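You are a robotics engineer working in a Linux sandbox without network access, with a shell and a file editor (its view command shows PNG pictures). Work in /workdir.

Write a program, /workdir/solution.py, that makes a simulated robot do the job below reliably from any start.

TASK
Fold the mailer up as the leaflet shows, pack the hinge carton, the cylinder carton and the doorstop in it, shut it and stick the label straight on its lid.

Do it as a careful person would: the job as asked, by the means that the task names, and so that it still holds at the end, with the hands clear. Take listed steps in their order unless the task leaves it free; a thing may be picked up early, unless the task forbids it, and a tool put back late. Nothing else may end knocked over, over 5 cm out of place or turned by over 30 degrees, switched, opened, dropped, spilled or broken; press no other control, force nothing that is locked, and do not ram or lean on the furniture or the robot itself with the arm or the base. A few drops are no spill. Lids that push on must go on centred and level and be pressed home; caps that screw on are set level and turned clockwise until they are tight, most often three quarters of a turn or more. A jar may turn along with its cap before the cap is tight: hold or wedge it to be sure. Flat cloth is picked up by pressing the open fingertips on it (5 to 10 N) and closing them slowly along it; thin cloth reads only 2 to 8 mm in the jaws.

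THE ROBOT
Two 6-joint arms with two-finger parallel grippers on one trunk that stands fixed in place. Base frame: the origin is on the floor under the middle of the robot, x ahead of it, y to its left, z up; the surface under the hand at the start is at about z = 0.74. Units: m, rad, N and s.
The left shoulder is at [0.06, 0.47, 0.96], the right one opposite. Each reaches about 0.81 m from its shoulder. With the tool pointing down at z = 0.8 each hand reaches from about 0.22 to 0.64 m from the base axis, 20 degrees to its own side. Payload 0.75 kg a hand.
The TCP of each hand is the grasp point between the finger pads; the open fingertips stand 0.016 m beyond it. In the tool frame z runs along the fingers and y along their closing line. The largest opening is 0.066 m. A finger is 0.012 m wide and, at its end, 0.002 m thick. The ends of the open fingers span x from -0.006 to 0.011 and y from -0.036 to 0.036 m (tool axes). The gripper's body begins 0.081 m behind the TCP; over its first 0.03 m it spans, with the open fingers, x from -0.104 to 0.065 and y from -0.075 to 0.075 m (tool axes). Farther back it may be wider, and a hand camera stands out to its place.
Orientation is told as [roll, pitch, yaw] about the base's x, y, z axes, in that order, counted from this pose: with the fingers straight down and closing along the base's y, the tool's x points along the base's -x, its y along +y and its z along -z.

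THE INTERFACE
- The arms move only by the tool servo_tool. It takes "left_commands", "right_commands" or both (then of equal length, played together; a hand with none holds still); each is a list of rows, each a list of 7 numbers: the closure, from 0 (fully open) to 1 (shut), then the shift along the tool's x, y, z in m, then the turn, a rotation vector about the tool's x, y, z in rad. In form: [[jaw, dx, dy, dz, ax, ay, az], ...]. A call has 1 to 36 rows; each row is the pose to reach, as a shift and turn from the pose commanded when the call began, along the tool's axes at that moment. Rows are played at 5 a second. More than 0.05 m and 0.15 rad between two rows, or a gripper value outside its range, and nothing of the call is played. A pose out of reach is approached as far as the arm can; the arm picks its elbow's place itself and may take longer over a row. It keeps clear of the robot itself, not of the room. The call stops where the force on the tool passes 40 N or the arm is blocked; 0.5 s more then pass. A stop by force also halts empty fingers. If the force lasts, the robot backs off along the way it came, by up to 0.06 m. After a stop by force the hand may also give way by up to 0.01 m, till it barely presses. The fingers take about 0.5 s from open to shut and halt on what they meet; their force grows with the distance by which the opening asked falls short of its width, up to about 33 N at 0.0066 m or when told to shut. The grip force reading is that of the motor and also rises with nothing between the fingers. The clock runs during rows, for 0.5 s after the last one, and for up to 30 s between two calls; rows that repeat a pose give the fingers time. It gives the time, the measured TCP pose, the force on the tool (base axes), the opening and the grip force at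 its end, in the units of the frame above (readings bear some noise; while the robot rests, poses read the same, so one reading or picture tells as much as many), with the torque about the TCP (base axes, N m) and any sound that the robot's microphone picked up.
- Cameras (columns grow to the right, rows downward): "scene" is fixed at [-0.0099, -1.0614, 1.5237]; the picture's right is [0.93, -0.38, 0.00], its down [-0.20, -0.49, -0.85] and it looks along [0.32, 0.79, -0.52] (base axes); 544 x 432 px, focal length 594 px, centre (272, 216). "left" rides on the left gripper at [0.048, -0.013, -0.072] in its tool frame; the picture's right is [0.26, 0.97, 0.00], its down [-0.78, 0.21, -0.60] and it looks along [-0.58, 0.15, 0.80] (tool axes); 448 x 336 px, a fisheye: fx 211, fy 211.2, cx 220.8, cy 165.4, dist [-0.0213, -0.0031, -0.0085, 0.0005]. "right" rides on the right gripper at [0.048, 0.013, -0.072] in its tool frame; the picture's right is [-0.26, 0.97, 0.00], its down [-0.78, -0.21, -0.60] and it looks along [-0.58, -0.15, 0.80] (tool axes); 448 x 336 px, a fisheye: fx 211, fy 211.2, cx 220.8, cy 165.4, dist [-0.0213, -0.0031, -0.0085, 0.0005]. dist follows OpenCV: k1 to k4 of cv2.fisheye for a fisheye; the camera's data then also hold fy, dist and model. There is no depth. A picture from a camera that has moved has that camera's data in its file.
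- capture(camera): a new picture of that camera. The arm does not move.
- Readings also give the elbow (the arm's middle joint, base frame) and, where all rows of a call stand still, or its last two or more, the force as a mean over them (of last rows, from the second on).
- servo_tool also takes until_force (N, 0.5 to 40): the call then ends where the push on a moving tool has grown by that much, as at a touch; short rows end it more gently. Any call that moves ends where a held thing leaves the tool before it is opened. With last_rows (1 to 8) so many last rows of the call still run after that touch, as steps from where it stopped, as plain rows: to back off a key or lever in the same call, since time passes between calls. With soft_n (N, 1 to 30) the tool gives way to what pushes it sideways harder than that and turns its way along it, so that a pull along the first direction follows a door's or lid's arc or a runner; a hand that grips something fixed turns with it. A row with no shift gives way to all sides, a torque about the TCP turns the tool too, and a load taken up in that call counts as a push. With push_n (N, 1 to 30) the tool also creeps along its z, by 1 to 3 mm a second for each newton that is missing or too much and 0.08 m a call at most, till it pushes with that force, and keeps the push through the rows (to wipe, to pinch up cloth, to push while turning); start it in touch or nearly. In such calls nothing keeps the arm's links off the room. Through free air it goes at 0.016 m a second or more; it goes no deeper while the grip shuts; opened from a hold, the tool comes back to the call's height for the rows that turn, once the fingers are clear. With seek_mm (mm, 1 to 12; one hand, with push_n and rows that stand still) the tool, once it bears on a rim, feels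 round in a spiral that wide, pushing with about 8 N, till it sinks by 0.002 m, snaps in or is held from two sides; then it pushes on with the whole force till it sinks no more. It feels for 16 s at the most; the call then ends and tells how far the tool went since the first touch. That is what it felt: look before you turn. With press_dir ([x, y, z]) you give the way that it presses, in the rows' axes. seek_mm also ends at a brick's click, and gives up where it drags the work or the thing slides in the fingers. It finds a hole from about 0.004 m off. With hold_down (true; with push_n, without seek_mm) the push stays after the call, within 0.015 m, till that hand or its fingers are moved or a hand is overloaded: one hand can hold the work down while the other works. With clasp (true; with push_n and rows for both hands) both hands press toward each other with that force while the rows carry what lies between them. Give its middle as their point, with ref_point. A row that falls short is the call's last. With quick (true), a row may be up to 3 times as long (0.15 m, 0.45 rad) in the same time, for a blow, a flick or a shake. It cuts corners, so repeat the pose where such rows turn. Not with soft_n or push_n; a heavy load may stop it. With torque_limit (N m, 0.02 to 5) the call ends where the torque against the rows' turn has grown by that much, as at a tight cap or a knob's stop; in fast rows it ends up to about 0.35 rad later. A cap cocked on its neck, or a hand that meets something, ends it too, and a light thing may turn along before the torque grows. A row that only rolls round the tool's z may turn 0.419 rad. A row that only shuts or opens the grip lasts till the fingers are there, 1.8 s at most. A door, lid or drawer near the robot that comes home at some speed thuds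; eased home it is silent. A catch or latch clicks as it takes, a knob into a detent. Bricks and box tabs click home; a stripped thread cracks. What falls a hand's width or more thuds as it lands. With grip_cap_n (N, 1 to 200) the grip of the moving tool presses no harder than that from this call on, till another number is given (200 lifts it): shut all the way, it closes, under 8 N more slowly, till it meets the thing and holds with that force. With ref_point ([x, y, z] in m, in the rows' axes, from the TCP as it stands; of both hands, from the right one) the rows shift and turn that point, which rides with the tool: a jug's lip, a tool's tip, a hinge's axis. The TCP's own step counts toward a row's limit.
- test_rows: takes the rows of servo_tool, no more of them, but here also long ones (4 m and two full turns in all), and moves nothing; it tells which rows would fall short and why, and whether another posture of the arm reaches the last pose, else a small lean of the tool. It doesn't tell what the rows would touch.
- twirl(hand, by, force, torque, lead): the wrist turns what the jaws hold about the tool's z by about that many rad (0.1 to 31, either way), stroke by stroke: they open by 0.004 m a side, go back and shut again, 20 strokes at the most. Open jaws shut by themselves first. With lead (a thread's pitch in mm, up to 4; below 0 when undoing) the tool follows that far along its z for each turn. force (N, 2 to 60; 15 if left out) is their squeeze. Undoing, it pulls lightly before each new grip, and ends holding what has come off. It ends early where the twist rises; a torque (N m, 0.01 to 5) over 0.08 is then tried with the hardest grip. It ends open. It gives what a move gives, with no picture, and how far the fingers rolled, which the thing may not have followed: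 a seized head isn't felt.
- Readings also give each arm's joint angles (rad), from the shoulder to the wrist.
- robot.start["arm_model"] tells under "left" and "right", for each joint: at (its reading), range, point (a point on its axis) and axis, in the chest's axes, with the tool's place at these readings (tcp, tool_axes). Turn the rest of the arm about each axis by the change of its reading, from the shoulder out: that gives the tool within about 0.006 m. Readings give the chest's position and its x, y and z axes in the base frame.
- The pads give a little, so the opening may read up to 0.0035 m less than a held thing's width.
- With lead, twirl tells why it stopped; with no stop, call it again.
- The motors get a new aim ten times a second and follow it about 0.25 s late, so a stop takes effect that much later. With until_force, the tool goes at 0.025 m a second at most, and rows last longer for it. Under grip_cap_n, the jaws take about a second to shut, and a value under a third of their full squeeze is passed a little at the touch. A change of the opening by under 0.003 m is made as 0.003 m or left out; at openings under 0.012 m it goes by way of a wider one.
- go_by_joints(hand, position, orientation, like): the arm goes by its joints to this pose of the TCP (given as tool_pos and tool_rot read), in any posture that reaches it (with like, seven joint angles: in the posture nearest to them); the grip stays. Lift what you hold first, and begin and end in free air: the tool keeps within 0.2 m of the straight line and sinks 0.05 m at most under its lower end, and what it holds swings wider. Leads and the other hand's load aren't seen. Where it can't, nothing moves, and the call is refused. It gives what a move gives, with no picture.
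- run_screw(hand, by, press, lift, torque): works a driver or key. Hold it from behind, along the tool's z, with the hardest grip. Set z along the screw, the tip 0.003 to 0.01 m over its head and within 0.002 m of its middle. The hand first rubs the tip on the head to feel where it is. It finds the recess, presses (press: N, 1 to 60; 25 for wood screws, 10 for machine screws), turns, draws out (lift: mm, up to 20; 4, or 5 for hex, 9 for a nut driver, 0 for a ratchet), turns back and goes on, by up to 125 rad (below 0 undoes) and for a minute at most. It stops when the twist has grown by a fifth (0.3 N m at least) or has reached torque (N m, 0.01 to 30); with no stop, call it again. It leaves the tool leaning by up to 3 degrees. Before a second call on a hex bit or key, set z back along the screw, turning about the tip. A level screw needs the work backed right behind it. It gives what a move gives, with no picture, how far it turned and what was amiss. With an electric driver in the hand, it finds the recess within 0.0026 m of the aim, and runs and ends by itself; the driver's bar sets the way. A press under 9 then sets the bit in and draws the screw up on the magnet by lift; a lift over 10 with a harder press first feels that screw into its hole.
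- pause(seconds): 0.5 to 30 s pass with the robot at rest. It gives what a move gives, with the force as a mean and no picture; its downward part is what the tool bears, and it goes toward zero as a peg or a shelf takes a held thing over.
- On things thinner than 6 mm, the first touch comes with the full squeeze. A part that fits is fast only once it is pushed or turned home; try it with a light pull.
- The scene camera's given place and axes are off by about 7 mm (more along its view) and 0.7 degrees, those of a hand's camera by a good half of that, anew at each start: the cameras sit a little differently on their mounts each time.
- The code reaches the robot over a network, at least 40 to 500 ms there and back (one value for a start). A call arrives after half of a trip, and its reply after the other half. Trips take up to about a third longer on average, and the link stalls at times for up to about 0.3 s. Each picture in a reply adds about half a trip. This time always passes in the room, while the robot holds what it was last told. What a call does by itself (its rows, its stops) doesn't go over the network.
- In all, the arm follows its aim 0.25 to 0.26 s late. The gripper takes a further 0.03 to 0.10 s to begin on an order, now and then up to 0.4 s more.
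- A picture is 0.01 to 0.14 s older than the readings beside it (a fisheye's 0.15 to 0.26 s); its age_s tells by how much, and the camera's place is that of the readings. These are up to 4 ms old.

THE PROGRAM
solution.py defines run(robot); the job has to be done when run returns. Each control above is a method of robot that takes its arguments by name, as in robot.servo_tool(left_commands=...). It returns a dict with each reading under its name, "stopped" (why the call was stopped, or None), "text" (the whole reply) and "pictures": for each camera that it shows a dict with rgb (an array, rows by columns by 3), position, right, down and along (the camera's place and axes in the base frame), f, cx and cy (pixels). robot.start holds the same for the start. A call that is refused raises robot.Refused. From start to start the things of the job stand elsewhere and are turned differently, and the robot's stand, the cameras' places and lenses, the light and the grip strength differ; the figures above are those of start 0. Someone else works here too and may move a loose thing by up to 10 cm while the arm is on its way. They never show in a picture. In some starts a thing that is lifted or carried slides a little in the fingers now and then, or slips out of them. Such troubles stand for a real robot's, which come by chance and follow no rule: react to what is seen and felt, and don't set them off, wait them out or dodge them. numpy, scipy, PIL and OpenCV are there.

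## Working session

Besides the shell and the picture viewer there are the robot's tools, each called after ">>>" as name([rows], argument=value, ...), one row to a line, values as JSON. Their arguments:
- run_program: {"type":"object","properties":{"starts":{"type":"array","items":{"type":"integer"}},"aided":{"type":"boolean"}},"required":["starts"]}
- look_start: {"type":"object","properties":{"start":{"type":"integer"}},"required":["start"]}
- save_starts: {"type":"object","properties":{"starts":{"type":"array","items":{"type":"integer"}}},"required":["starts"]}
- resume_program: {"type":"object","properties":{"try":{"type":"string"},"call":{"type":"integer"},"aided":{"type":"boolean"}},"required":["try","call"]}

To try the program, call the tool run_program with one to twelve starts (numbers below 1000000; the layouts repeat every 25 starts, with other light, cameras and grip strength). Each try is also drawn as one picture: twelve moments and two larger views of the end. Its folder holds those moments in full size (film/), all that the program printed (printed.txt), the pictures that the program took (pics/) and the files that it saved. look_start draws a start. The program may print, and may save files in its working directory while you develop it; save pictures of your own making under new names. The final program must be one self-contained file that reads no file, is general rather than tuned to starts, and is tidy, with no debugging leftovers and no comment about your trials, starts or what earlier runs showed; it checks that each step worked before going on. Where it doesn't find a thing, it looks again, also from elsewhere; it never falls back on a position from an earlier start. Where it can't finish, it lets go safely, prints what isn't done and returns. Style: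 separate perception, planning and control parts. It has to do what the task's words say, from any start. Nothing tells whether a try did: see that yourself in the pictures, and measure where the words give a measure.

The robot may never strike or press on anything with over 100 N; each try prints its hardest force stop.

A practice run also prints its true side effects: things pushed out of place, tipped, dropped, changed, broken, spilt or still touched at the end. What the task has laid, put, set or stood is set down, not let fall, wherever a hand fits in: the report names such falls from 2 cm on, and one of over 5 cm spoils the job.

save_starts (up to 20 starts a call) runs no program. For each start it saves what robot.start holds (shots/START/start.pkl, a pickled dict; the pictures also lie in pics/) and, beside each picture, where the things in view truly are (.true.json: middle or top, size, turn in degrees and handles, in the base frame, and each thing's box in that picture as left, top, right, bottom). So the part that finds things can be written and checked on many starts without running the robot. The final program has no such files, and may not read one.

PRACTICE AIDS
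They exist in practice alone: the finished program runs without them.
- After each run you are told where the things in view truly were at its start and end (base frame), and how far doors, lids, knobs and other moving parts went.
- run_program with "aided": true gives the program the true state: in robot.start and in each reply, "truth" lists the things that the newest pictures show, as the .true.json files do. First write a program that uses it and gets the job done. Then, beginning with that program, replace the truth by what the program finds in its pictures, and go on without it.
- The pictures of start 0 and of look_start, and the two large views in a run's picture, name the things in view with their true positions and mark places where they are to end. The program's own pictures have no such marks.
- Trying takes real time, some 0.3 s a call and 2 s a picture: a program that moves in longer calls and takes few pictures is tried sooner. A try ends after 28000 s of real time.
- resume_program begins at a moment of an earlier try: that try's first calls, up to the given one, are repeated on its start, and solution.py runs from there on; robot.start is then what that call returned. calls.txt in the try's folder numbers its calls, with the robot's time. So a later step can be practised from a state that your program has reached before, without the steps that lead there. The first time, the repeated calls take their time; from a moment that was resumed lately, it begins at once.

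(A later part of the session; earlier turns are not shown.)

```bash
cd /workdir; for s in 22 9 4 17 20 23 1 2 18; do echo "#### $s"; awk '/^== 1 /{p=1} /^== 3 /{p=0} p' runs/074_start$s/log.txt | grep -E "^==|prise:39[0-9]|prise:387|felt left|felt right|Setback" | cut -c1-150 | head -40; done
```

```text
#### 22
== 1 fold the back wall call 21 t=28 real 70
Setback, trying to fold the back wall: stopped in row 4 (left hand): the held thing left the tool; the commanded pose is now the measured one.
== 1 fold the back wall AGAIN call 31 t=58 real 90
    felt right -1.0
    90 prise:387<fold_wall:407 l at[ 95. 130.   4.] off[-0. -0.  2.] o66.0 Fz7
    felt left 1.3
    92 prise:390<fold_wall:407 l at[ 96. 120.   5.] off[ 1. -3.  9.] o66.0 Fz17
    93 prise:391<fold_wall:407 l at[ 98. 122.   5.] off[ 3. -1.  9.] o59.4 Fz17
    94 prise:392<fold_wall:407 l at[ 98. 117.  17.] off[ 3. -1.  5.] o54.4 Fz6
  [96] prise:395<fold_wall:407 l 0.84 [299.  56.   1.] d[-0. -1.  0.]
    98 prise:387<fold_wall:407 l at[ 93. 131.   5.] off[-2.  1.  3.] o66.0 Fz12
    felt left 0.3
    100 prise:390<fold_wall:407 l at[ 97. 120.   6.] off[ 2. -3. 10.] o66.0 Fz19
    101 prise:391<fold_wall:407 l at[ 98. 122.   5.] off[ 3. -2.  9.] o63.1 Fz18
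    102 prise:392<fold_wall:407 l at[ 98. 115.  17.] off[ 3. -4.  5.] o55.1 Fz6
  [104] prise:395<fold_wall:407 l 0.87 [300.  56.   1.] d[-0. -1. -0.]
    106 prise:387<fold_wall:407 l at[ 94. 131.   5.] off[-1.  1.  3.] o66.0 Fz13
    felt left -0.0
    108 prise:390<fold_wall:407 l at[ 97. 120.   6.] off[ 2. -4. 10.] o66.0 Fz19
    109 prise:391<fold_wall:407 l at[ 98. 121.   5.] off[ 3. -2.  9.] o62.9 Fz18
    110 prise:392<fold_wall:407 l at[ 98. 115.  17.] off[ 3. -3.  5.] o55.1 Fz6
  [112] prise:395<fold_wall:407 l 0.84 [301.  56.   1.] d[-1. -1. -0.]
Setback: the left back ear does not come off the table.
== 1 fold the back wall AGAIN call 120 t=190 real 229
    felt right 0.4
    130 prise:387<fold_wall:407 l at[ 95. 130.   6.] off[-0.  1.  3.] o66.0 Fz11
    felt left -0.1
    132 prise:390<fold_wall:407 l at[ 97. 120.   6.] off[ 2. -3. 10.] o66.0 Fz18
    133 prise:391<fold_wall:407 l at[ 98. 121.   5.] off[ 3. -3.  9.] o63.1 Fz19
    134 prise:392<fold_wall:407 l at[ 97. 116.  17.] off[ 2. -3.  5.] o55.0 Fz5
  [136] prise:395<fold_wall:407 l 0.84 [303.  55.   0.] d[ 1. -1.  0.]
    138 prise:387<fold_wall:407 l at[ 93. 130.   5.] off[-2.  0.  3.] o66.0 Fz11
    felt left 0.1
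    140 prise:390<fold_wall:407 l at[ 97. 120.   6.] off[ 2. -3. 10.] o66.0 Fz18
    141 prise:391<fold_wall:407 l at[ 98. 122.   6.] off[ 3. -1. 10.] o59.6 Fz18
    142 prise:392<fold_wall:407 l at[ 98. 117.  17.] off[ 3. -2.  5.] o55.6 Fz7
  [144] prise:395<fold_wall:407 l 0.77 [304.  55.   0.] d[-0. -1.  0.]
    146 prise:387<fold_wall:407 l at[ 95. 131.   5.] off[-0.  1.  3.] o66.0 Fz14
    felt left 0.2
    148 prise:390<fold_wall:407 l at[ 98. 121.   6.] off[ 3. -3. 10.] o66.0 Fz19
#### 9
== 1 fold the back wall call 21 t=29 real 64
    felt left -0.8
    44 prise:387<fold_wall:407 r at[  95. -132.    6.] off[ 0. -2.  4.] o65.9 Fz14
    felt right -0.5
    46 prise:390<fold_wall:407 r at[  97. -119.    6.] off[ 2.  4. 11.] o65.9 Fz19
    47 prise:391<fold_wall:407 r at[  98. -119.    6.] off[ 3.  5. 11.] o64.0 Fz17
    48 prise:392<fold_wall:407 r at[  98. -114.   17.] off[3. 5. 6.] o56.2 Fz6
  [50] prise:395<fold_wall:407 r 0.91 [331. -23.  -5.] d[ 3. -6. -0.]
    52 prise:387<fold_wall:407 r at[  95. -130.    6.] off[ 0. -0.  4.] o65.9 Fz11
    felt right -0.2
    54 prise:390<fold_wall:407 r at[  96. -121.    5.] off[ 1.  3. 10.] o65.9 Fz19
    55 prise:391<fold_wall:407 r at[  98. -121.    5.] off[ 3.  2. 10.] o64.3 Fz19
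    56 prise:392<fold_wall:407 r at[  98. -117.   17.] off[3. 2. 6.] o55.1 Fz7
  [58] prise:395<fold_wall:407 r 0.93 [332. -23.  -5.] d[ 3. -6. -0.]
    60 prise:387<fold_wall:407 r at[  95. -130.    6.] off[-0. -0.  4.] o65.9 Fz13
    felt right -0.1
    62 prise:390<fold_wall:407 r at[  97. -120.    5.] off[ 2.  3. 10.] o65.9 Fz18
    63 prise:391<fold_wall:407 r at[  99. -120.    6.] off[ 3.  3. 11.] o64.3 Fz17
    64 prise:392<fold_wall:407 r at[  97. -115.   17.] off[2. 4. 6.] o56.2 Fz5
  [66] prise:395<fold_wall:407 r 0.92 [333. -23.  -5.] d[ 4. -6.  0.]
Setback: the right back ear does not come off the table.
== 1 fold the back wall AGAIN call 74 t=135 real 170
    felt left -0.1
    84 prise:387<fold_wall:407 r at[  93. -130.    5.] off[-2. -1.  3.] o65.9 Fz12
    felt right 0.2
    86 prise:390<fold_wall:407 r at[  96. -121.    6.] off[ 1.  2. 11.] o65.9 Fz19
    87 prise:391<fold_wall:407 r at[  99. -122.    5.] off[ 3.  1. 10.] o63.2 Fz20
    88 prise:392<fold_wall:407 r at[  99. -116.   17.] off[4. 3. 6.] o55.6 Fz6
  [90] prise:395<fold_wall:407 r 0.90 [335. -24.  -5.] d[ 4. -6.  0.]
    92 prise:387<fold_wall:407 r at[  95. -129.    6.] off[0. 1. 4.] o65.9 Fz15
    felt right -0.1
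    94 prise:390<fold_wall:407 r at[  95. -122.    3.] off[0. 1. 8.] o65.9 Fz16
    95 prise:391<fold_wall:407 r at[  97. -122.    3.] off[2. 1. 8.] o64.0 Fz15
    96 prise:392<fold_wall:407 r at[  98. -118.   18.] off[3. 0. 7.] o60.2 Fz9
  [98] prise:395<fold_wall:407 r 0.91 [336. -25.  -5.] d[ 3. -6.  0.] RbE=9
== 2 fold the front wall call 114 t=221 real 274
    felt right -0.0
    134 prise:387<fold_wall:407 l at[-95. 130.   4.] off[-0.  1.  2.] o65.6 Fz11
    felt left 0.5
    136 prise:390<fold_wall:407 l at[-95. 123.   2.] off[ 0. -1.  6.] o65.9 Fz16
#### 4
== 1 fold the back wall call 21 t=29 real 78
    felt right -1.6
    93 prise:387<fold_wall:407 l at[ 97. 130.   7.] off[2. 0. 4.] o65.9 Fz11
    felt left -1.1
    95 prise:390<fold_wall:407 l at[ 97. 122.   5.] off[ 2. -2.  9.] o65.9 Fz14
    96 prise:391<fold_wall:407 l at[ 99. 124.   4.] off[4. 1. 8.] o58.8 Fz18
    97 prise:392<fold_wall:407 l at[ 99. 120.  16.] off[4. 1. 4.] o54.8 Fz7
  [99] prise:395<fold_wall:407 l 0.85 [296.  55.  -2.] d[-2. -1.  0.]
    101 prise:387<fold_wall:407 l at[ 96. 131.   5.] off[1. 2. 3.] o65.9 Fz10
    felt left 0.3
    103 prise:390<fold_wall:407 l at[ 98. 121.   6.] off[ 3. -2. 10.] o65.9 Fz17
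    104 prise:391<fold_wall:407 l at[ 99. 122.   5.] off[ 4. -1.  9.] o62.5 Fz16
    105 prise:392<fold_wall:407 l at[ 99. 116.  17.] off[ 4. -2.  4.] o54.8 Fz6
  [107] prise:395<fold_wall:407 l 0.83 [296.  55.  -2.] d[-4. -1. -0.]
    109 prise:387<fold_wall:407 l at[ 95. 131.   5.] off[-0.  1.  3.] o65.9 Fz14
    felt left 0.4
    111 prise:390<fold_wall:407 l at[ 99. 121.   6.] off[ 4. -2. 10.] o65.9 Fz20
    112 prise:391<fold_wall:407 l at[100. 122.   5.] off[ 5. -2. 10.] o62.9 Fz19
    113 prise:392<fold_wall:407 l at[100. 116.  17.] off[ 5. -3.  5.] o57.0 Fz8
  [115] prise:395<fold_wall:407 l 0.83 [298.  55.  -2.] d[-3. -1. -0.]
Setback: the left back ear does not come off the table.
== 1 fold the back wall AGAIN call 123 t=189 real 229
    felt right 0.4
    133 prise:387<fold_wall:407 l at[ 97. 129.   6.] off[ 2. -0.  4.] o65.9 Fz11
    felt left -0.4
    135 prise:390<fold_wall:407 l at[ 98. 121.   5.] off[ 3. -2.  9.] o65.9 Fz21
    136 prise:391<fold_wall:407 l at[ 99. 122.   5.] off[ 4. -2.  9.] o62.9 Fz20
    137 prise:392<fold_wall:407 l at[ 99. 116.  16.] off[ 4. -2.  4.] o54.4 Fz6
  [139] prise:395<fold_wall:407 l 0.81 [299.  54.  -3.] d[-3. -1.  0.]
    141 prise:387<fold_wall:407 l at[ 94. 131.   5.] off[-1.  1.  2.] o65.9 Fz14
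    felt left 0.7
    143 prise:390<fold_wall:407 l at[ 98. 122.   4.] off[ 3. -1.  8.] o65.9 Fz18
    144 prise:391<fold_wall:407 l at[ 99. 122.   3.] off[ 4. -1.  7.] o64.4 Fz16
    145 prise:392<fold_wall:407 l at[100. 119.  19.] off[5. 0. 7.] o59.9 Fz10
  [147] prise:395<fold_wall:407 l 0.86 [300.  54.  -3.] d[-3. -1. -0.] LbE=9
== 2 fold the front wall call 165 t=276 real 333
    felt right 0.5
    185 prise:387<fold_wall:407 l at[-95. 132.   4.] off[-0.  3.  2.] o65.5 Fz15
    felt left -0.4
    187 prise:390<fold_wall:407 l at[-93. 124.   2.] off[2. 1. 4.] o65.9 Fz19
#### 17
== 1 fold the back wall call 21 t=29 real 79
Setback, trying to fold the back wall: stopped in row 1 (left hand): the held thing left the tool; the commanded pose is now the measured one.
== 1 fold the back wall AGAIN call 49 t=85 real 118
Setback, trying to fold the back wall: stopped in row 4 (left hand): the held thing left the tool; the commanded pose is now the measured one.
== 1 fold the back wall AGAIN call 63 t=104 real 131
    felt right -1.3
    73 prise:387<fold_wall:407 l at[ 95. 130.   5.] off[-0. -0.  2.] o65.9 Fz10
    felt left 0.7
    75 prise:390<fold_wall:407 l at[ 94. 124.   3.] off[-1.  0.  6.] o65.9 Fz19
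    76 prise:391<fold_wall:407 l at[ 95. 124.   3.] off[0. 1. 6.] o64.5 Fz21
    77 prise:392<fold_wall:407 l at[ 96. 119.  19.] off[1. 0. 7.] o60.3 Fz12
  [79] prise:395<fold_wall:407 l 0.91 [306. 105.  -1.] d[ 4. -1. -0.] LbE=10
== 2 fold the front wall call 93 t=172 real 212
    felt right -0.2
    113 prise:387<fold_wall:407 l at[-97. 130.   5.] off[-1.  1.  3.] o65.9 Fz15
    felt left -1.1
    115 prise:390<fold_wall:407 l at[-95. 123.   1.] off[ 0. -0.  3.] o65.9 Fz10
    116 prise:391<fold_wall:407 l at[-95. 123.   1.] off[0. 0. 3.] o65.5 Fz14
    117 prise:392<fold_wall:407 l at[-95. 120.  18.] off[1. 1. 4.] o61.7 Fz12
  [119] prise:395<fold_wall:407 l 0.90 [350.  94.  -0.] d[ 4. -3. -0.] b=58 LfE=13 LbE=3?
#### 20
== 1 fold the back wall call 21 t=29 real 74
    felt right -0.1
    71 prise:387<fold_wall:407 l at[ 95. 130.   6.] off[-0.  0.  5.] o65.9 Fz12
    felt left -0.8
    73 prise:390<fold_wall:407 l at[ 97. 121.   5.] off[ 2. -2. 10.] o65.9 Fz17
    74 prise:391<fold_wall:407 l at[ 99. 122.   5.] off[ 4. -1. 10.] o62.9 Fz15
    75 prise:392<fold_wall:407 l at[ 99. 118.  18.] off[ 4. -0.  6.] o57.4 Fz8
  [77] prise:395<fold_wall:407 l 0.77 [359.  78.   1.] d[ 2.  0. -0.]
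    79 prise:387<fold_wall:407 l at[ 94. 131.   5.] off[-1.  1.  3.] o65.9 Fz15
    felt left 0.2
    81 prise:390<fold_wall:407 l at[ 99. 121.   6.] off[ 4. -2. 11.] o65.9 Fz18
    82 prise:391<fold_wall:407 l at[100. 122.   5.] off[ 5. -1. 10.] o61.7 Fz17
    83 prise:392<fold_wall:407 l at[100. 117.  18.] off[ 5. -2.  7.] o56.6 Fz7
  [85] prise:395<fold_wall:407 l 0.84 [360.  79.   0.] d[ 1.  1. -1.]
    87 prise:387<fold_wall:407 l at[ 97. 129.   6.] off[ 2. -0.  4.] o65.9 Fz13
    felt left -0.4
    89 prise:390<fold_wall:407 l at[ 97. 121.   6.] off[ 2. -2. 11.] o65.9 Fz16
    90 prise:391<fold_wall:407 l at[ 99. 122.   5.] off[ 4. -2. 10.] o62.9 Fz17
    91 prise:392<fold_wall:407 l at[ 99. 116.  17.] off[ 4. -3.  6.] o54.5 Fz9
  [93] prise:395<fold_wall:407 l 0.81 [362.  79.  -0.] d[ 1.  1. -0.]
Setback: the left back ear does not come off the table.
== 1 fold the back wall AGAIN call 101 t=169 real 215
    felt right -0.5
    111 prise:387<fold_wall:407 l at[ 96. 130.   5.] off[1. 0. 4.] o65.9 Fz8
    felt left 0.3
    113 prise:390<fold_wall:407 l at[ 97. 121.   5.] off[ 3. -2. 10.] o65.9 Fz17
    114 prise:391<fold_wall:407 l at[ 99. 123.   5.] off[ 4. -1. 10.] o63.1 Fz15
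    115 prise:392<fold_wall:407 l at[ 99. 116.  17.] off[ 4. -3.  6.] o54.9 Fz6
  [117] prise:395<fold_wall:407 l 0.81 [364.  79.  -0.] d[ 2.  0. -0.]
    119 prise:387<fold_wall:407 l at[ 95. 131.   5.] off[0. 1. 4.] o65.9 Fz10
    felt left 0.1
    121 prise:390<fold_wall:407 l at[ 96. 122.   3.] off[ 1. -1.  8.] o65.9 Fz16
    122 prise:391<fold_wall:407 l at[ 96. 123.   2.] off[ 1. -0.  7.] o64.4 Fz17
    123 prise:392<fold_wall:407 l at[ 99. 118.  19.] off[ 4. -0.  8.] o59.9 Fz12
  [125] prise:395<fold_wall:407 l 0.90 [365.  80.  -1.] d[ 2.  1. -1.] LbE=9
== 2 fold the front wall call 141 t=256 real 320
    felt right -0.2
    151 prise:387<fold_wall:407 l at[-97. 131.   5.] off[-1.  2.  3.] o65.2 Fz17
    felt left -1.1
    153 prise:390<fold_wall:407 l at[-94. 123.   2.] off[ 1. -0.  4.] o64.6 Fz12
#### 23
== 1 fold the back wall call 21 t=35 real 65
    felt right -0.8
    68 prise:387<fold_wall:407 l at[ 95. 132.   6.] off[-0.  3.  3.] o66.0 Fz16
    felt left -0.2
    70 prise:390<fold_wall:407 l at[ 98. 122.   6.] off[ 3. -2. 10.] o66.0 Fz20
    71 prise:391<fold_wall:407 l at[100. 122.   6.] off[ 5. -2. 10.] o64.2 Fz21
    72 prise:392<fold_wall:407 l at[ 99. 116.  18.] off[ 4. -3.  6.] o56.0 Fz8
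  [74] prise:395<fold_wall:407 l 0.84 [311.  68.   1.] d[ 3. -1. -1.]
    76 prise:387<fold_wall:407 l at[ 97. 129.   6.] off[ 2. -0.  4.] o66.0 Fz14
    felt left -0.4
    78 prise:390<fold_wall:407 l at[ 94. 122.   3.] off[-1. -1.  7.] o66.0 Fz16
    79 prise:391<fold_wall:407 l at[ 97. 124.   3.] off[2. 1. 7.] o60.4 Fz15
    80 prise:392<fold_wall:407 l at[ 98. 122.  18.] off[3. 3. 6.] o57.1 Fz12
  [82] prise:395<fold_wall:407 l 0.89 [312.  69.   0.] d[ 2. -1. -1.] LbE=9
== 2 fold the front wall call 100 t=213 real 244
    felt right 1.3
    120 prise:387<fold_wall:407 l at[-95. 131.   5.] off[-0.  1.  2.] o65.6 Fz22
    felt left -0.7
    122 prise:390<fold_wall:407 l at[-93. 123.   2.] off[ 2. -1.  4.] o65.3 Fz18
    123 prise:391<fold_wall:407 l at[-94. 124.   1.] off[1. 0. 3.] o63.3 Fz18
    124 prise:392<fold_wall:407 l at[-93. 120.  18.] off[2. 2. 3.] o60.0 Fz11
  [126] prise:395<fold_wall:407 l 0.83 [354. 107.  -0.] d[ 3. -3. -1.] b=57 LfE=12
#### 1
== 1 fold the back wall call 21 t=34 real 81
    felt right -0.9
    58 prise:387<fold_wall:407 l at[ 95. 130.   6.] off[-0.  1.  4.] o65.9 Fz15
    felt left -0.5
    60 prise:390<fold_wall:407 l at[ 97. 119.   6.] off[ 2. -4. 11.] o65.9 Fz16
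    61 prise:391<fold_wall:407 l at[ 98. 123.   5.] off[ 3. -1. 10.] o58.8 Fz14
    62 prise:392<fold_wall:407 l at[ 98. 118.  17.] off[ 3. -1.  6.] o55.9 Fz9
  [64] prise:395<fold_wall:407 l 0.87 [355.  81.  -1.] d[-1. -3. -1.]
    66 prise:387<fold_wall:407 l at[ 94. 130.   5.] off[-1.  0.  3.] o65.9 Fz13
    felt left 0.9
    68 prise:390<fold_wall:407 l at[ 97. 123.   3.] off[ 2. -0.  8.] o65.9 Fz17
    69 prise:391<fold_wall:407 l at[ 97. 123.   3.] off[ 2. -0.  8.] o64.4 Fz20
    70 prise:392<fold_wall:407 l at[100. 118.  19.] off[ 5. -1.  8.] o60.7 Fz12
  [72] prise:395<fold_wall:407 l 0.83 [357.  81.  -1.] d[-1. -3. -1.] LbE=9
== 2 fold the front wall call 87 t=182 real 235
    felt right 0.1
    97 prise:387<fold_wall:407 l at[-95. 132.   4.] off[-0.  2.  2.] o65.1 Fz10
    felt left -0.3
    99 prise:390<fold_wall:407 l at[-94. 124.   2.] off[1. 0. 4.] o64.8 Fz15
    100 prise:391<fold_wall:407 l at[-94. 124.   2.] off[1. 1. 4.] o63.3 Fz17
    101 prise:392<fold_wall:407 l at[-94. 121.  17.] off[1. 2. 3.] o59.2 Fz10
  [103] prise:395<fold_wall:407 l 0.84 [353.  83.   0.] d[-1. -3. -1.] b=60 lid=-2? LfE=11
#### 2
== 1 fold the back wall call 21 t=36 real 79
    felt right -0.8
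    100 prise:387<fold_wall:407 l at[ 96. 129.   7.] off[ 1. -0.  5.] o66.0 Fz9
    felt left -1.1
    102 prise:390<fold_wall:407 l at[ 97. 119.   6.] off[ 2. -4. 11.] o66.0 Fz16
    103 prise:391<fold_wall:407 l at[ 97. 120.   5.] off[ 2. -3. 10.] o63.7 Fz16
    104 prise:392<fold_wall:407 l at[ 98. 115.  17.] off[ 3. -4.  6.] o56.1 Fz6
  [106] prise:395<fold_wall:407 l 0.83 [319.  31.   1.] d[ 4. -4. -1.]
    108 prise:387<fold_wall:407 l at[ 95. 129.   5.] off[-0. -1.  3.] o66.0 Fz10
    felt left 0.4
    110 prise:390<fold_wall:407 l at[ 98. 120.   6.] off[ 3. -3. 11.] o66.0 Fz19
    111 prise:391<fold_wall:407 l at[ 99. 121.   5.] off[ 4. -3. 10.] o63.8 Fz18
    112 prise:392<fold_wall:407 l at[ 99. 115.  17.] off[ 4. -4.  6.] o56.0 Fz7
  [114] prise:395<fold_wall:407 l 0.83 [321.  31.   0.] d[ 4. -4. -1.]
    116 prise:387<fold_wall:407 l at[ 96. 128.   6.] off[ 1. -1.  4.] o65.9 Fz13
    felt left -0.5
    118 prise:390<fold_wall:407 l at[ 97. 123.   3.] off[ 2. -0.  8.] o66.0 Fz16
    119 prise:391<fold_wall:407 l at[ 98. 123.   3.] off[3. 0. 8.] o63.5 Fz17
    120 prise:392<fold_wall:407 l at[100. 120.  18.] off[5. 1. 7.] o59.2 Fz10
  [122] prise:395<fold_wall:407 l 0.89 [322.  31.   0.] d[ 4. -4. -1.] LbE=9
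== 2 fold the front wall call 139 t=298 real 344
    felt right -0.1
    159 prise:387<fold_wall:407 l at[-95. 131.   5.] off[0. 1. 3.] o65.8 Fz22
    felt left -0.6
    161 prise:390<fold_wall:407 l at[-93. 121.   5.] off[ 2. -3.  8.] o65.5 Fz18
    162 prise:391<fold_wall:407 l at[-93. 121.   4.] off[ 2. -2.  7.] o63.7 Fz22
    163 prise:392<fold_wall:407 l at[-93. 116.  16.] off[ 2. -3.  3.] o55.1 Fz6
  [165] prise:395<fold_wall:407 l 0.85 [356.  54.   0.] d[ 5. -5. -1.] b=58 LfE=2
    167 prise:387<fold_wall:407 l at[-95. 130.   4.] off[0. 0. 2.] o65.9 Fz10
    felt left 0.2
    169 prise:390<fold_wall:407 l at[-94. 124.   1.] off[1. 0. 4.] o66.0 Fz18
    170 prise:391<fold_wall:407 l at[-93. 124.   1.] off[2. 1. 4.] o64.2 Fz22
    171 prise:392<fold_wall:407 l at[-93. 120.  18.] off[2. 2. 4.] o60.8 Fz12
  [173] prise:395<fold_wall:407 l 0.83 [357.  54.   0.] d[ 6. -5. -1.] b=57 LfE=12
#### 18
== 1 fold the back wall call 21 t=29 real 71
    felt right -0.6
    71 prise:387<fold_wall:407 l at[ 94. 130.   5.] off[-1.  1.  2.] o66.0 Fz8
    felt left 0.5
    73 prise:390<fold_wall:407 l at[ 97. 120.   6.] off[ 2. -3.  9.] o66.0 Fz18
    74 prise:391<fold_wall:407 l at[ 98. 120.   6.] off[ 3. -3.  9.] o64.0 Fz19
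    75 prise:392<fold_wall:407 l at[ 97. 114.  18.] off[ 2. -4.  5.] o56.2 Fz5
  [77] prise:395<fold_wall:407 l 0.75 [307.  60.   6.] d[-1.  4. -0.]
    79 prise:387<fold_wall:407 l at[ 95. 129.   5.] off[-0. -0.  3.] o66.0 Fz9
    felt left 0.2
    81 prise:390<fold_wall:407 l at[ 96. 120.   6.] off[ 1. -4.  9.] o66.0 Fz18
    82 prise:391<fold_wall:407 l at[ 98. 120.   6.] off[ 3. -3.  9.] o64.0 Fz18
    83 prise:392<fold_wall:407 l at[ 98. 113.  18.] off[ 3. -6.  5.] o56.0 Fz8
  [85] prise:395<fold_wall:407 l 0.74 [308.  60.   6.] d[-1.  4. -0.]
    87 prise:387<fold_wall:407 l at[ 96. 130.   6.] off[1. 1. 3.] o66.0 Fz14
    felt left -0.1
    89 prise:390<fold_wall:407 l at[ 97. 122.   3.] off[ 2. -1.  6.] o66.0 Fz16
    90 prise:391<fold_wall:407 l at[ 97. 123.   2.] off[ 2. -0.  6.] o64.4 Fz18
    91 prise:392<fold_wall:407 l at[ 99. 117.  19.] off[ 4. -1.  6.] o60.4 Fz9
  [93] prise:395<fold_wall:407 l 0.81 [309.  61.   5.] d[-1.  5. -1.] LbE=10
== 2 fold the front wall call 110 t=178 real 248
    felt right 0.4
    130 prise:387<fold_wall:407 l at[-95. 130.   5.] off[0. 1. 3.] o65.6 Fz17
    felt left -0.8
    132 prise:390<fold_wall:407 l at[-93. 123.   2.] off[ 2. -0.  4.] o65.2 Fz13
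    133 prise:391<fold_wall:407 l at[-93. 123.   2.] off[ 2. -1.  4.] o65.0 Fz18
    134 prise:392<fold_wall:407 l at[-92. 118.  18.] off[ 3. -0.  4.] o61.2 Fz10
  [136] prise:395<fold_wall:407 l 0.83 [365. 110.   1.] d[-0.  2.  0.] b=58 lid=-4? LfE=13
```

```bash
cd /workdir; for s in 22 9 4 17 20 23 1 2 18 14; do echo "#### $s"; awk '/^== 1 /{p=1} /^== 3 /{p=0} p' runs/074_start$s/log.txt | grep -E "prise:38[79]|prise:390" | awk '{ $1=""; $2=""; printf "%s |", $0; if (NR%3==0) print "" }' | sed 's/o6[0-9.]*//g; s/  */ /g' | cut -c1-170 | tail -5; done; grep -n "stopped in row" runs/074_*/log.txt | cut -c1-220
```

```text
#### 22
 l at[ 93. 131. 5.] off[-2. 1. 3.] Fz12 | l at[ 97. 120. 9.] off[ 2. -1. 3.] Fz4 | l at[ 97. 120. 6.] off[ 2. -3. 10.] Fz19 |
 l at[ 94. 131. 5.] off[-1. 1. 3.] Fz13 | l at[ 96. 121. 9.] off[ 1. -0. 2.] Fz3 | l at[ 97. 120. 6.] off[ 2. -4. 10.] Fz19 |
 l at[ 95. 130. 6.] off[-0. 1. 3.] Fz11 | l at[ 96. 121. 9.] off[ 1. -1. 2.] Fz4 | l at[ 97. 120. 6.] off[ 2. -3. 10.] Fz18 |
 l at[ 93. 130. 5.] off[-2. 0. 3.] Fz11 | l at[ 96. 120. 9.] off[ 1. -1. 3.] Fz4 | l at[ 97. 120. 6.] off[ 2. -3. 10.] Fz18 |
 l at[ 95. 131. 5.] off[-0. 1. 3.] Fz14 | l at[ 96. 122. 9.] off[1. 0. 2.] Fz4 | l at[ 98. 121. 6.] off[ 3. -3. 10.] Fz19 |
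#### 9
 r at[ 95. -130. 6.] off[ 0. -0. 4.] Fz11 | r at[ 96. -122. 8.] off[ 1. -0. 2.] Fz3 | r at[ 96. -121. 5.] off[ 1. 3. 10.] Fz19 |
 r at[ 95. -130. 6.] off[-0. -0. 4.] Fz13 | r at[ 96. -120. 9.] off[1. 1. 3.] Fz3 | r at[ 97. -120. 5.] off[ 2. 3. 10.] Fz18 |
 r at[ 93. -130. 5.] off[-2. -1. 3.] Fz12 | r at[ 95. -122. 9.] off[ 0. -0. 2.] Fz5 | r at[ 96. -121. 6.] off[ 1. 2. 11.] Fz19 |
 r at[ 95. -129. 6.] off[0. 1. 4.] Fz15 | r at[ 95. -123. 7.] off[-0. -2. 1.] Fz3 | r at[ 95. -122. 3.] off[0. 1. 8.] Fz16 |
 l at[-95. 130. 4.] off[-0. 1. 2.] Fz11 | l at[-95. 123. 5.] off[-0. 2. 0.] Fz4 | l at[-95. 123. 2.] off[ 0. -1. 6.] Fz16 |
#### 4
 l at[ 96. 131. 5.] off[1. 2. 3.] Fz10 | l at[ 96. 122. 8.] off[1. 1. 2.] Fz5 | l at[ 98. 121. 6.] off[ 3. -2. 10.] Fz17 |
 l at[ 95. 131. 5.] off[-0. 1. 3.] Fz14 | l at[ 97. 122. 9.] off[2. 1. 2.] Fz4 | l at[ 99. 121. 6.] off[ 4. -2. 10.] Fz20 |
 l at[ 97. 129. 6.] off[ 2. -0. 4.] Fz11 | l at[ 98. 122. 9.] off[3. 1. 3.] Fz4 | l at[ 98. 121. 5.] off[ 3. -2. 9.] Fz21 |
 l at[ 94. 131. 5.] off[-1. 1. 2.] Fz14 | l at[ 97. 122. 8.] off[2. 1. 1.] Fz2 | l at[ 98. 122. 4.] off[ 3. -1. 8.] Fz18 |
 l at[-95. 132. 4.] off[-0. 3. 2.] Fz15 | l at[-94. 124. 5.] off[1. 3. 0.] Fz4 | l at[-93. 124. 2.] off[2. 1. 4.] Fz19 |
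#### 17
 l at[ 95. 130. 5.] off[-0. -0. 2.] Fz10 | l at[ 94. 123. 7.] off[-1. 2. 1.] Fz3 | l at[ 94. 124. 3.] off[-1. 0. 6.] Fz19 |
 l at[-97. 130. 5.] off[-1. 1. 3.] Fz15 | l at[-95. 123. 6.] off[-0. 2. 1.] Fz2 | l at[-95. 123. 1.] off[ 0. -0. 3.] Fz10 |
#### 20
 l at[ 94. 131. 5.] off[-1. 1. 3.] Fz15 | l at[ 96. 121. 9.] off[1. 0. 3.] Fz3 | l at[ 99. 121. 6.] off[ 4. -2. 11.] Fz18 |
 l at[ 97. 129. 6.] off[ 2. -0. 4.] Fz13 | l at[ 95. 121. 8.] off[0. 0. 2.] Fz3 | l at[ 97. 121. 6.] off[ 2. -2. 11.] Fz16 |
 l at[ 96. 130. 5.] off[1. 0. 4.] Fz8 | l at[ 96. 122. 8.] off[1. 1. 2.] Fz3 | l at[ 97. 121. 5.] off[ 3. -2. 10.] Fz17 |
 l at[ 95. 131. 5.] off[0. 1. 4.] Fz10 | l at[ 96. 122. 8.] off[1. 1. 2.] Fz2 | l at[ 96. 122. 3.] off[ 1. -1. 8.] Fz16 |
 l at[-97. 131. 5.] off[-1. 2. 3.] Fz17 | l at[-95. 124. 5.] off[-0. 3. 0.] Fz2 | l at[-94. 123. 2.] off[ 1. -0. 4.] Fz12 |
#### 23
 l at[ 95. 132. 6.] off[-0. 3. 3.] Fz16 | l at[ 97. 123. 9.] off[2. 2. 3.] Fz3 | l at[ 98. 122. 6.] off[ 3. -2. 10.] Fz20 |
 l at[ 97. 129. 6.] off[ 2. -0. 4.] Fz14 | l at[ 95. 123. 7.] off[-0. 1. 1.] Fz2 | l at[ 94. 122. 3.] off[-1. -1. 7.] Fz16 |
 l at[-95. 131. 5.] off[-0. 1. 2.] Fz22 | l at[-94. 123. 5.] off[ 1. 1. -0.] Fz2 | l at[-93. 123. 2.] off[ 2. -1. 4.] Fz18 |
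#### 1
 l at[ 95. 130. 6.] off[-0. 1. 4.] Fz15 | l at[ 96. 121. 9.] off[ 1. -0. 3.] Fz3 | l at[ 97. 119. 6.] off[ 2. -4. 11.] Fz16 |
 l at[ 94. 130. 5.] off[-1. 0. 3.] Fz13 | l at[ 96. 123. 7.] off[1. 2. 1.] Fz2 | l at[ 97. 123. 3.] off[ 2. -0. 8.] Fz17 |
 l at[-95. 132. 4.] off[-0. 2. 2.] Fz10 | l at[-94. 124. 5.] off[1. 3. 1.] Fz2 | l at[-94. 124. 2.] off[1. 0. 4.] Fz15 |
#### 2
 l at[ 96. 129. 7.] off[ 1. -0. 5.] Fz9 | l at[ 96. 119. 10.] off[ 1. -2. 3.] Fz2 | l at[ 97. 119. 6.] off[ 2. -4. 11.] Fz16 |
 l at[ 95. 129. 5.] off[-0. -1. 3.] Fz10 | l at[ 96. 121. 9.] off[1. 0. 3.] Fz3 | l at[ 98. 120. 6.] off[ 3. -3. 11.] Fz19 |
 l at[ 96. 128. 6.] off[ 1. -1. 4.] Fz13 | l at[ 96. 124. 7.] off[1. 2. 1.] Fz3 | l at[ 97. 123. 3.] off[ 2. -0. 8.] Fz16 |
 l at[-95. 131. 5.] off[0. 1. 3.] Fz22 | l at[-93. 121. 7.] off[ 2. -0. 3.] Fz4 | l at[-93. 121. 5.] off[ 2. -3. 8.] Fz18 |
 l at[-95. 130. 4.] off[0. 0. 2.] Fz10 | l at[-94. 123. 5.] off[1. 2. 0.] Fz4 | l at[-94. 124. 1.] off[1. 0. 4.] Fz18 |
#### 18
 l at[ 94. 130. 5.] off[-1. 1. 2.] Fz8 | l at[ 96. 120. 9.] off[ 1. -1. 2.] Fz4 | l at[ 97. 120. 6.] off[ 2. -3. 9.] Fz18 |
 l at[ 95. 129. 5.] off[-0. -0. 3.] Fz9 | l at[ 96. 120. 8.] off[ 1. -1. 2.] Fz6 | l at[ 96. 120. 6.] off[ 1. -4. 9.] Fz18 |
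 l at[ 96. 130. 6.] off[1. 1. 3.] Fz14 | l at[ 96. 122. 8.] off[1. 1. 2.] Fz6 | l at[ 97. 122. 3.] off[ 2. -1. 6.] Fz16 |
 l at[-95. 130. 5.] off[0. 1. 3.] Fz17 | l at[-94. 123. 6.] off[1. 2. 1.] Fz4 | l at[-93. 123. 2.] off[ 2. -0. 4.] Fz13 |
#### 14
 l at[ 94. 130. 5.] off[-1. 0. 4.] Fz11 | l at[ 97. 120. 9.] off[ 2. -1. 3.] Fz3 | l at[ 98. 120. 6.] off[ 3. -3. 11.] Fz17 |
 l at[ 94. 130. 6.] off[-1. 1. 4.] Fz13 | l at[ 96. 120. 10.] off[ 2. -1. 4.] Fz2 | l at[ 99. 121. 6.] off[ 4. -3. 11.] Fz17 |
 l at[ 94. 131. 5.] off[-1. 2. 3.] Fz16 | l at[ 96. 122. 8.] off[1. 1. 2.] Fz4 | l at[ 98. 122. 5.] off[ 3. -2. 10.] Fz19 |
 l at[ 94. 131. 6.] off[-1. 1. 4.] Fz13 | l at[ 96. 121. 9.] off[1. 0. 3.] Fz3 | l at[ 99. 120. 6.] off[ 4. -4. 11.] Fz19 |
 l at[ 94. 130. 6.] off[-1. 1. 4.] Fz14 | l at[ 95. 120. 9.] off[ 0. -1. 3.] Fz2 | l at[ 98. 119. 6.] off[ 3. -5. 11.] Fz16 |
runs/074_start1/log.txt:130:  [233] stopped in row 5 (right hand): the held thing left the tool; the commanded pose is now the measured one
runs/074_start17/log.txt:16:  [46] stopped in row 1 (left hand): the held thing left the tool; the commanded pose is now the measured one
runs/074_start17/log.txt:18:Setback, trying to fold the back wall: stopped in row 1 (left hand): the held thing left the tool; the commanded pose is now the measured one.
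runs/074_start17/log.txt:25:  [60] stopped in row 4 (left hand): the held thing left the tool; the commanded pose is now the measured one
runs/074_start17/log.txt:27:Setback, trying to fold the back wall: stopped in row 4 (left hand): the held thing left the tool; the commanded pose is now the measured one.
runs/074_start17/log.txt:156:  [278] stopped in row 15 (left hand): the held thing left the tool; the commanded pose is now the measured one
runs/074_start17/log.txt:204:  [364] stopped in row 3 (left hand): the held thing left the tool; the commanded pose is now the measured one
runs/074_start17/log.txt:206:Setback, trying to pack the cylinder carton: stopped in row 3 (left hand): the held thing left the tool; the commanded pose is now the measured one.
runs/074_start18/log.txt:143:  [256] stopped in row 5 (right hand): the held thing left the tool; the commanded pose is now the measured one
runs/074_start18/log.txt:174:  [314] stopped in row 15 (right hand): the held thing left the tool; the commanded pose is now the measured one
runs/074_start18/log.txt:263:  [508] stopped in row 6 (left hand): the force on the tool passed its limit at 46 N (the readings are from after the stop) (hand on the other arm); the commanded pose is now the measured one
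runs/074_start18/log.txt:266:Setback, trying to stick the label on: stopped in row 6 (left hand): the force on the tool passed its limit at 46 N (the readings are from after the stop) (hand on the other arm); the command
runs/074_start2/log.txt:151:  [273] stopped in row 5 (right hand): the held thing left the tool; the commanded pose is now the measured one
runs/074_start20/log.txt:147:  [234] stopped in row 2 (right hand): the force on the tool passed its limit at 44 N (the readings are from after the stop); the commanded pose is now the measured one
runs/074_start20/log.txt:149:Setback, trying to fold the right back ear: stopped in row 2 (right hand): the force on the tool passed its limit at 44 N (the readings are from after the stop); the commanded pose is now the
runs/074_start20/log.txt:157:  [244] stopped in row 4 (right hand): the force on the tool passed its limit at 40 N (the readings are from after the stop); the commanded pose is now the measured one
runs/074_start20/log.txt:159:Setback, trying to fold the right back ear: stopped in row 4 (right hand): the force on the tool passed its limit at 40 N (the readings are from after the stop); the commanded pose is now the
runs/074_start20/log.txt:168:  [255] stopped in row 2 (right hand): the force on the tool passed its limit at 40 N (the readings are from after the stop); the commanded pose is now the measured one
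runs/074_start20/log.txt:170:Setback, trying to fold the right back ear: stopped in row 2 (right hand): the force on the tool passed its limit at 40 N (the readings are from after the stop); the commanded pose is now the
runs/074_start22/log.txt:11:  [30] stopped in row 4 (left hand): the held thing left the tool; the commanded pose is now the measured one
runs/074_start22/log.txt:13:Setback, trying to fold the back wall: stopped in row 4 (left hand): the held thing left the tool; the commanded pose is now the measured one.
runs/074_start23/log.txt:45:  [89] stopped in row 17 (left hand): the held thing left the tool; the commanded pose is now the measured one
runs/074_start23/log.txt:144:  [249] stopped in row 5 (right hand): the held thing left the tool; the commanded pose is now the measured one
runs/074_start23/log.txt:182:  [322] stopped in row 15 (right hand): the held thing left the tool; the commanded pose is now the measured one
runs/074_start4/log.txt:118:  [199] stopped in row 4 (left hand): the held thing left the tool; the commanded pose is now the measured one
runs/074_start4/log.txt:219:  [374] stopped in row 15 (right hand): the held thing left the tool; the commanded pose is now the measured one
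runs/074_start4/log.txt:235:  [399] stopped in row 2 (left hand): the held thing left the tool; the commanded pose is now the measured one
runs/074_start4/log.txt:237:Setback, trying to pack the hinge carton: stopped in row 2 (left hand): the held thing left the tool; the commanded pose is now the measured one.
runs/074_start9/log.txt:96:  [145] stopped in row 11 (left hand): the held thing left the tool; the commanded pose is now the measured one
runs/074_start9/log.txt:192:  [321] stopped in row 15 (right hand): the held thing left the tool; the commanded pose is now the measured one
```

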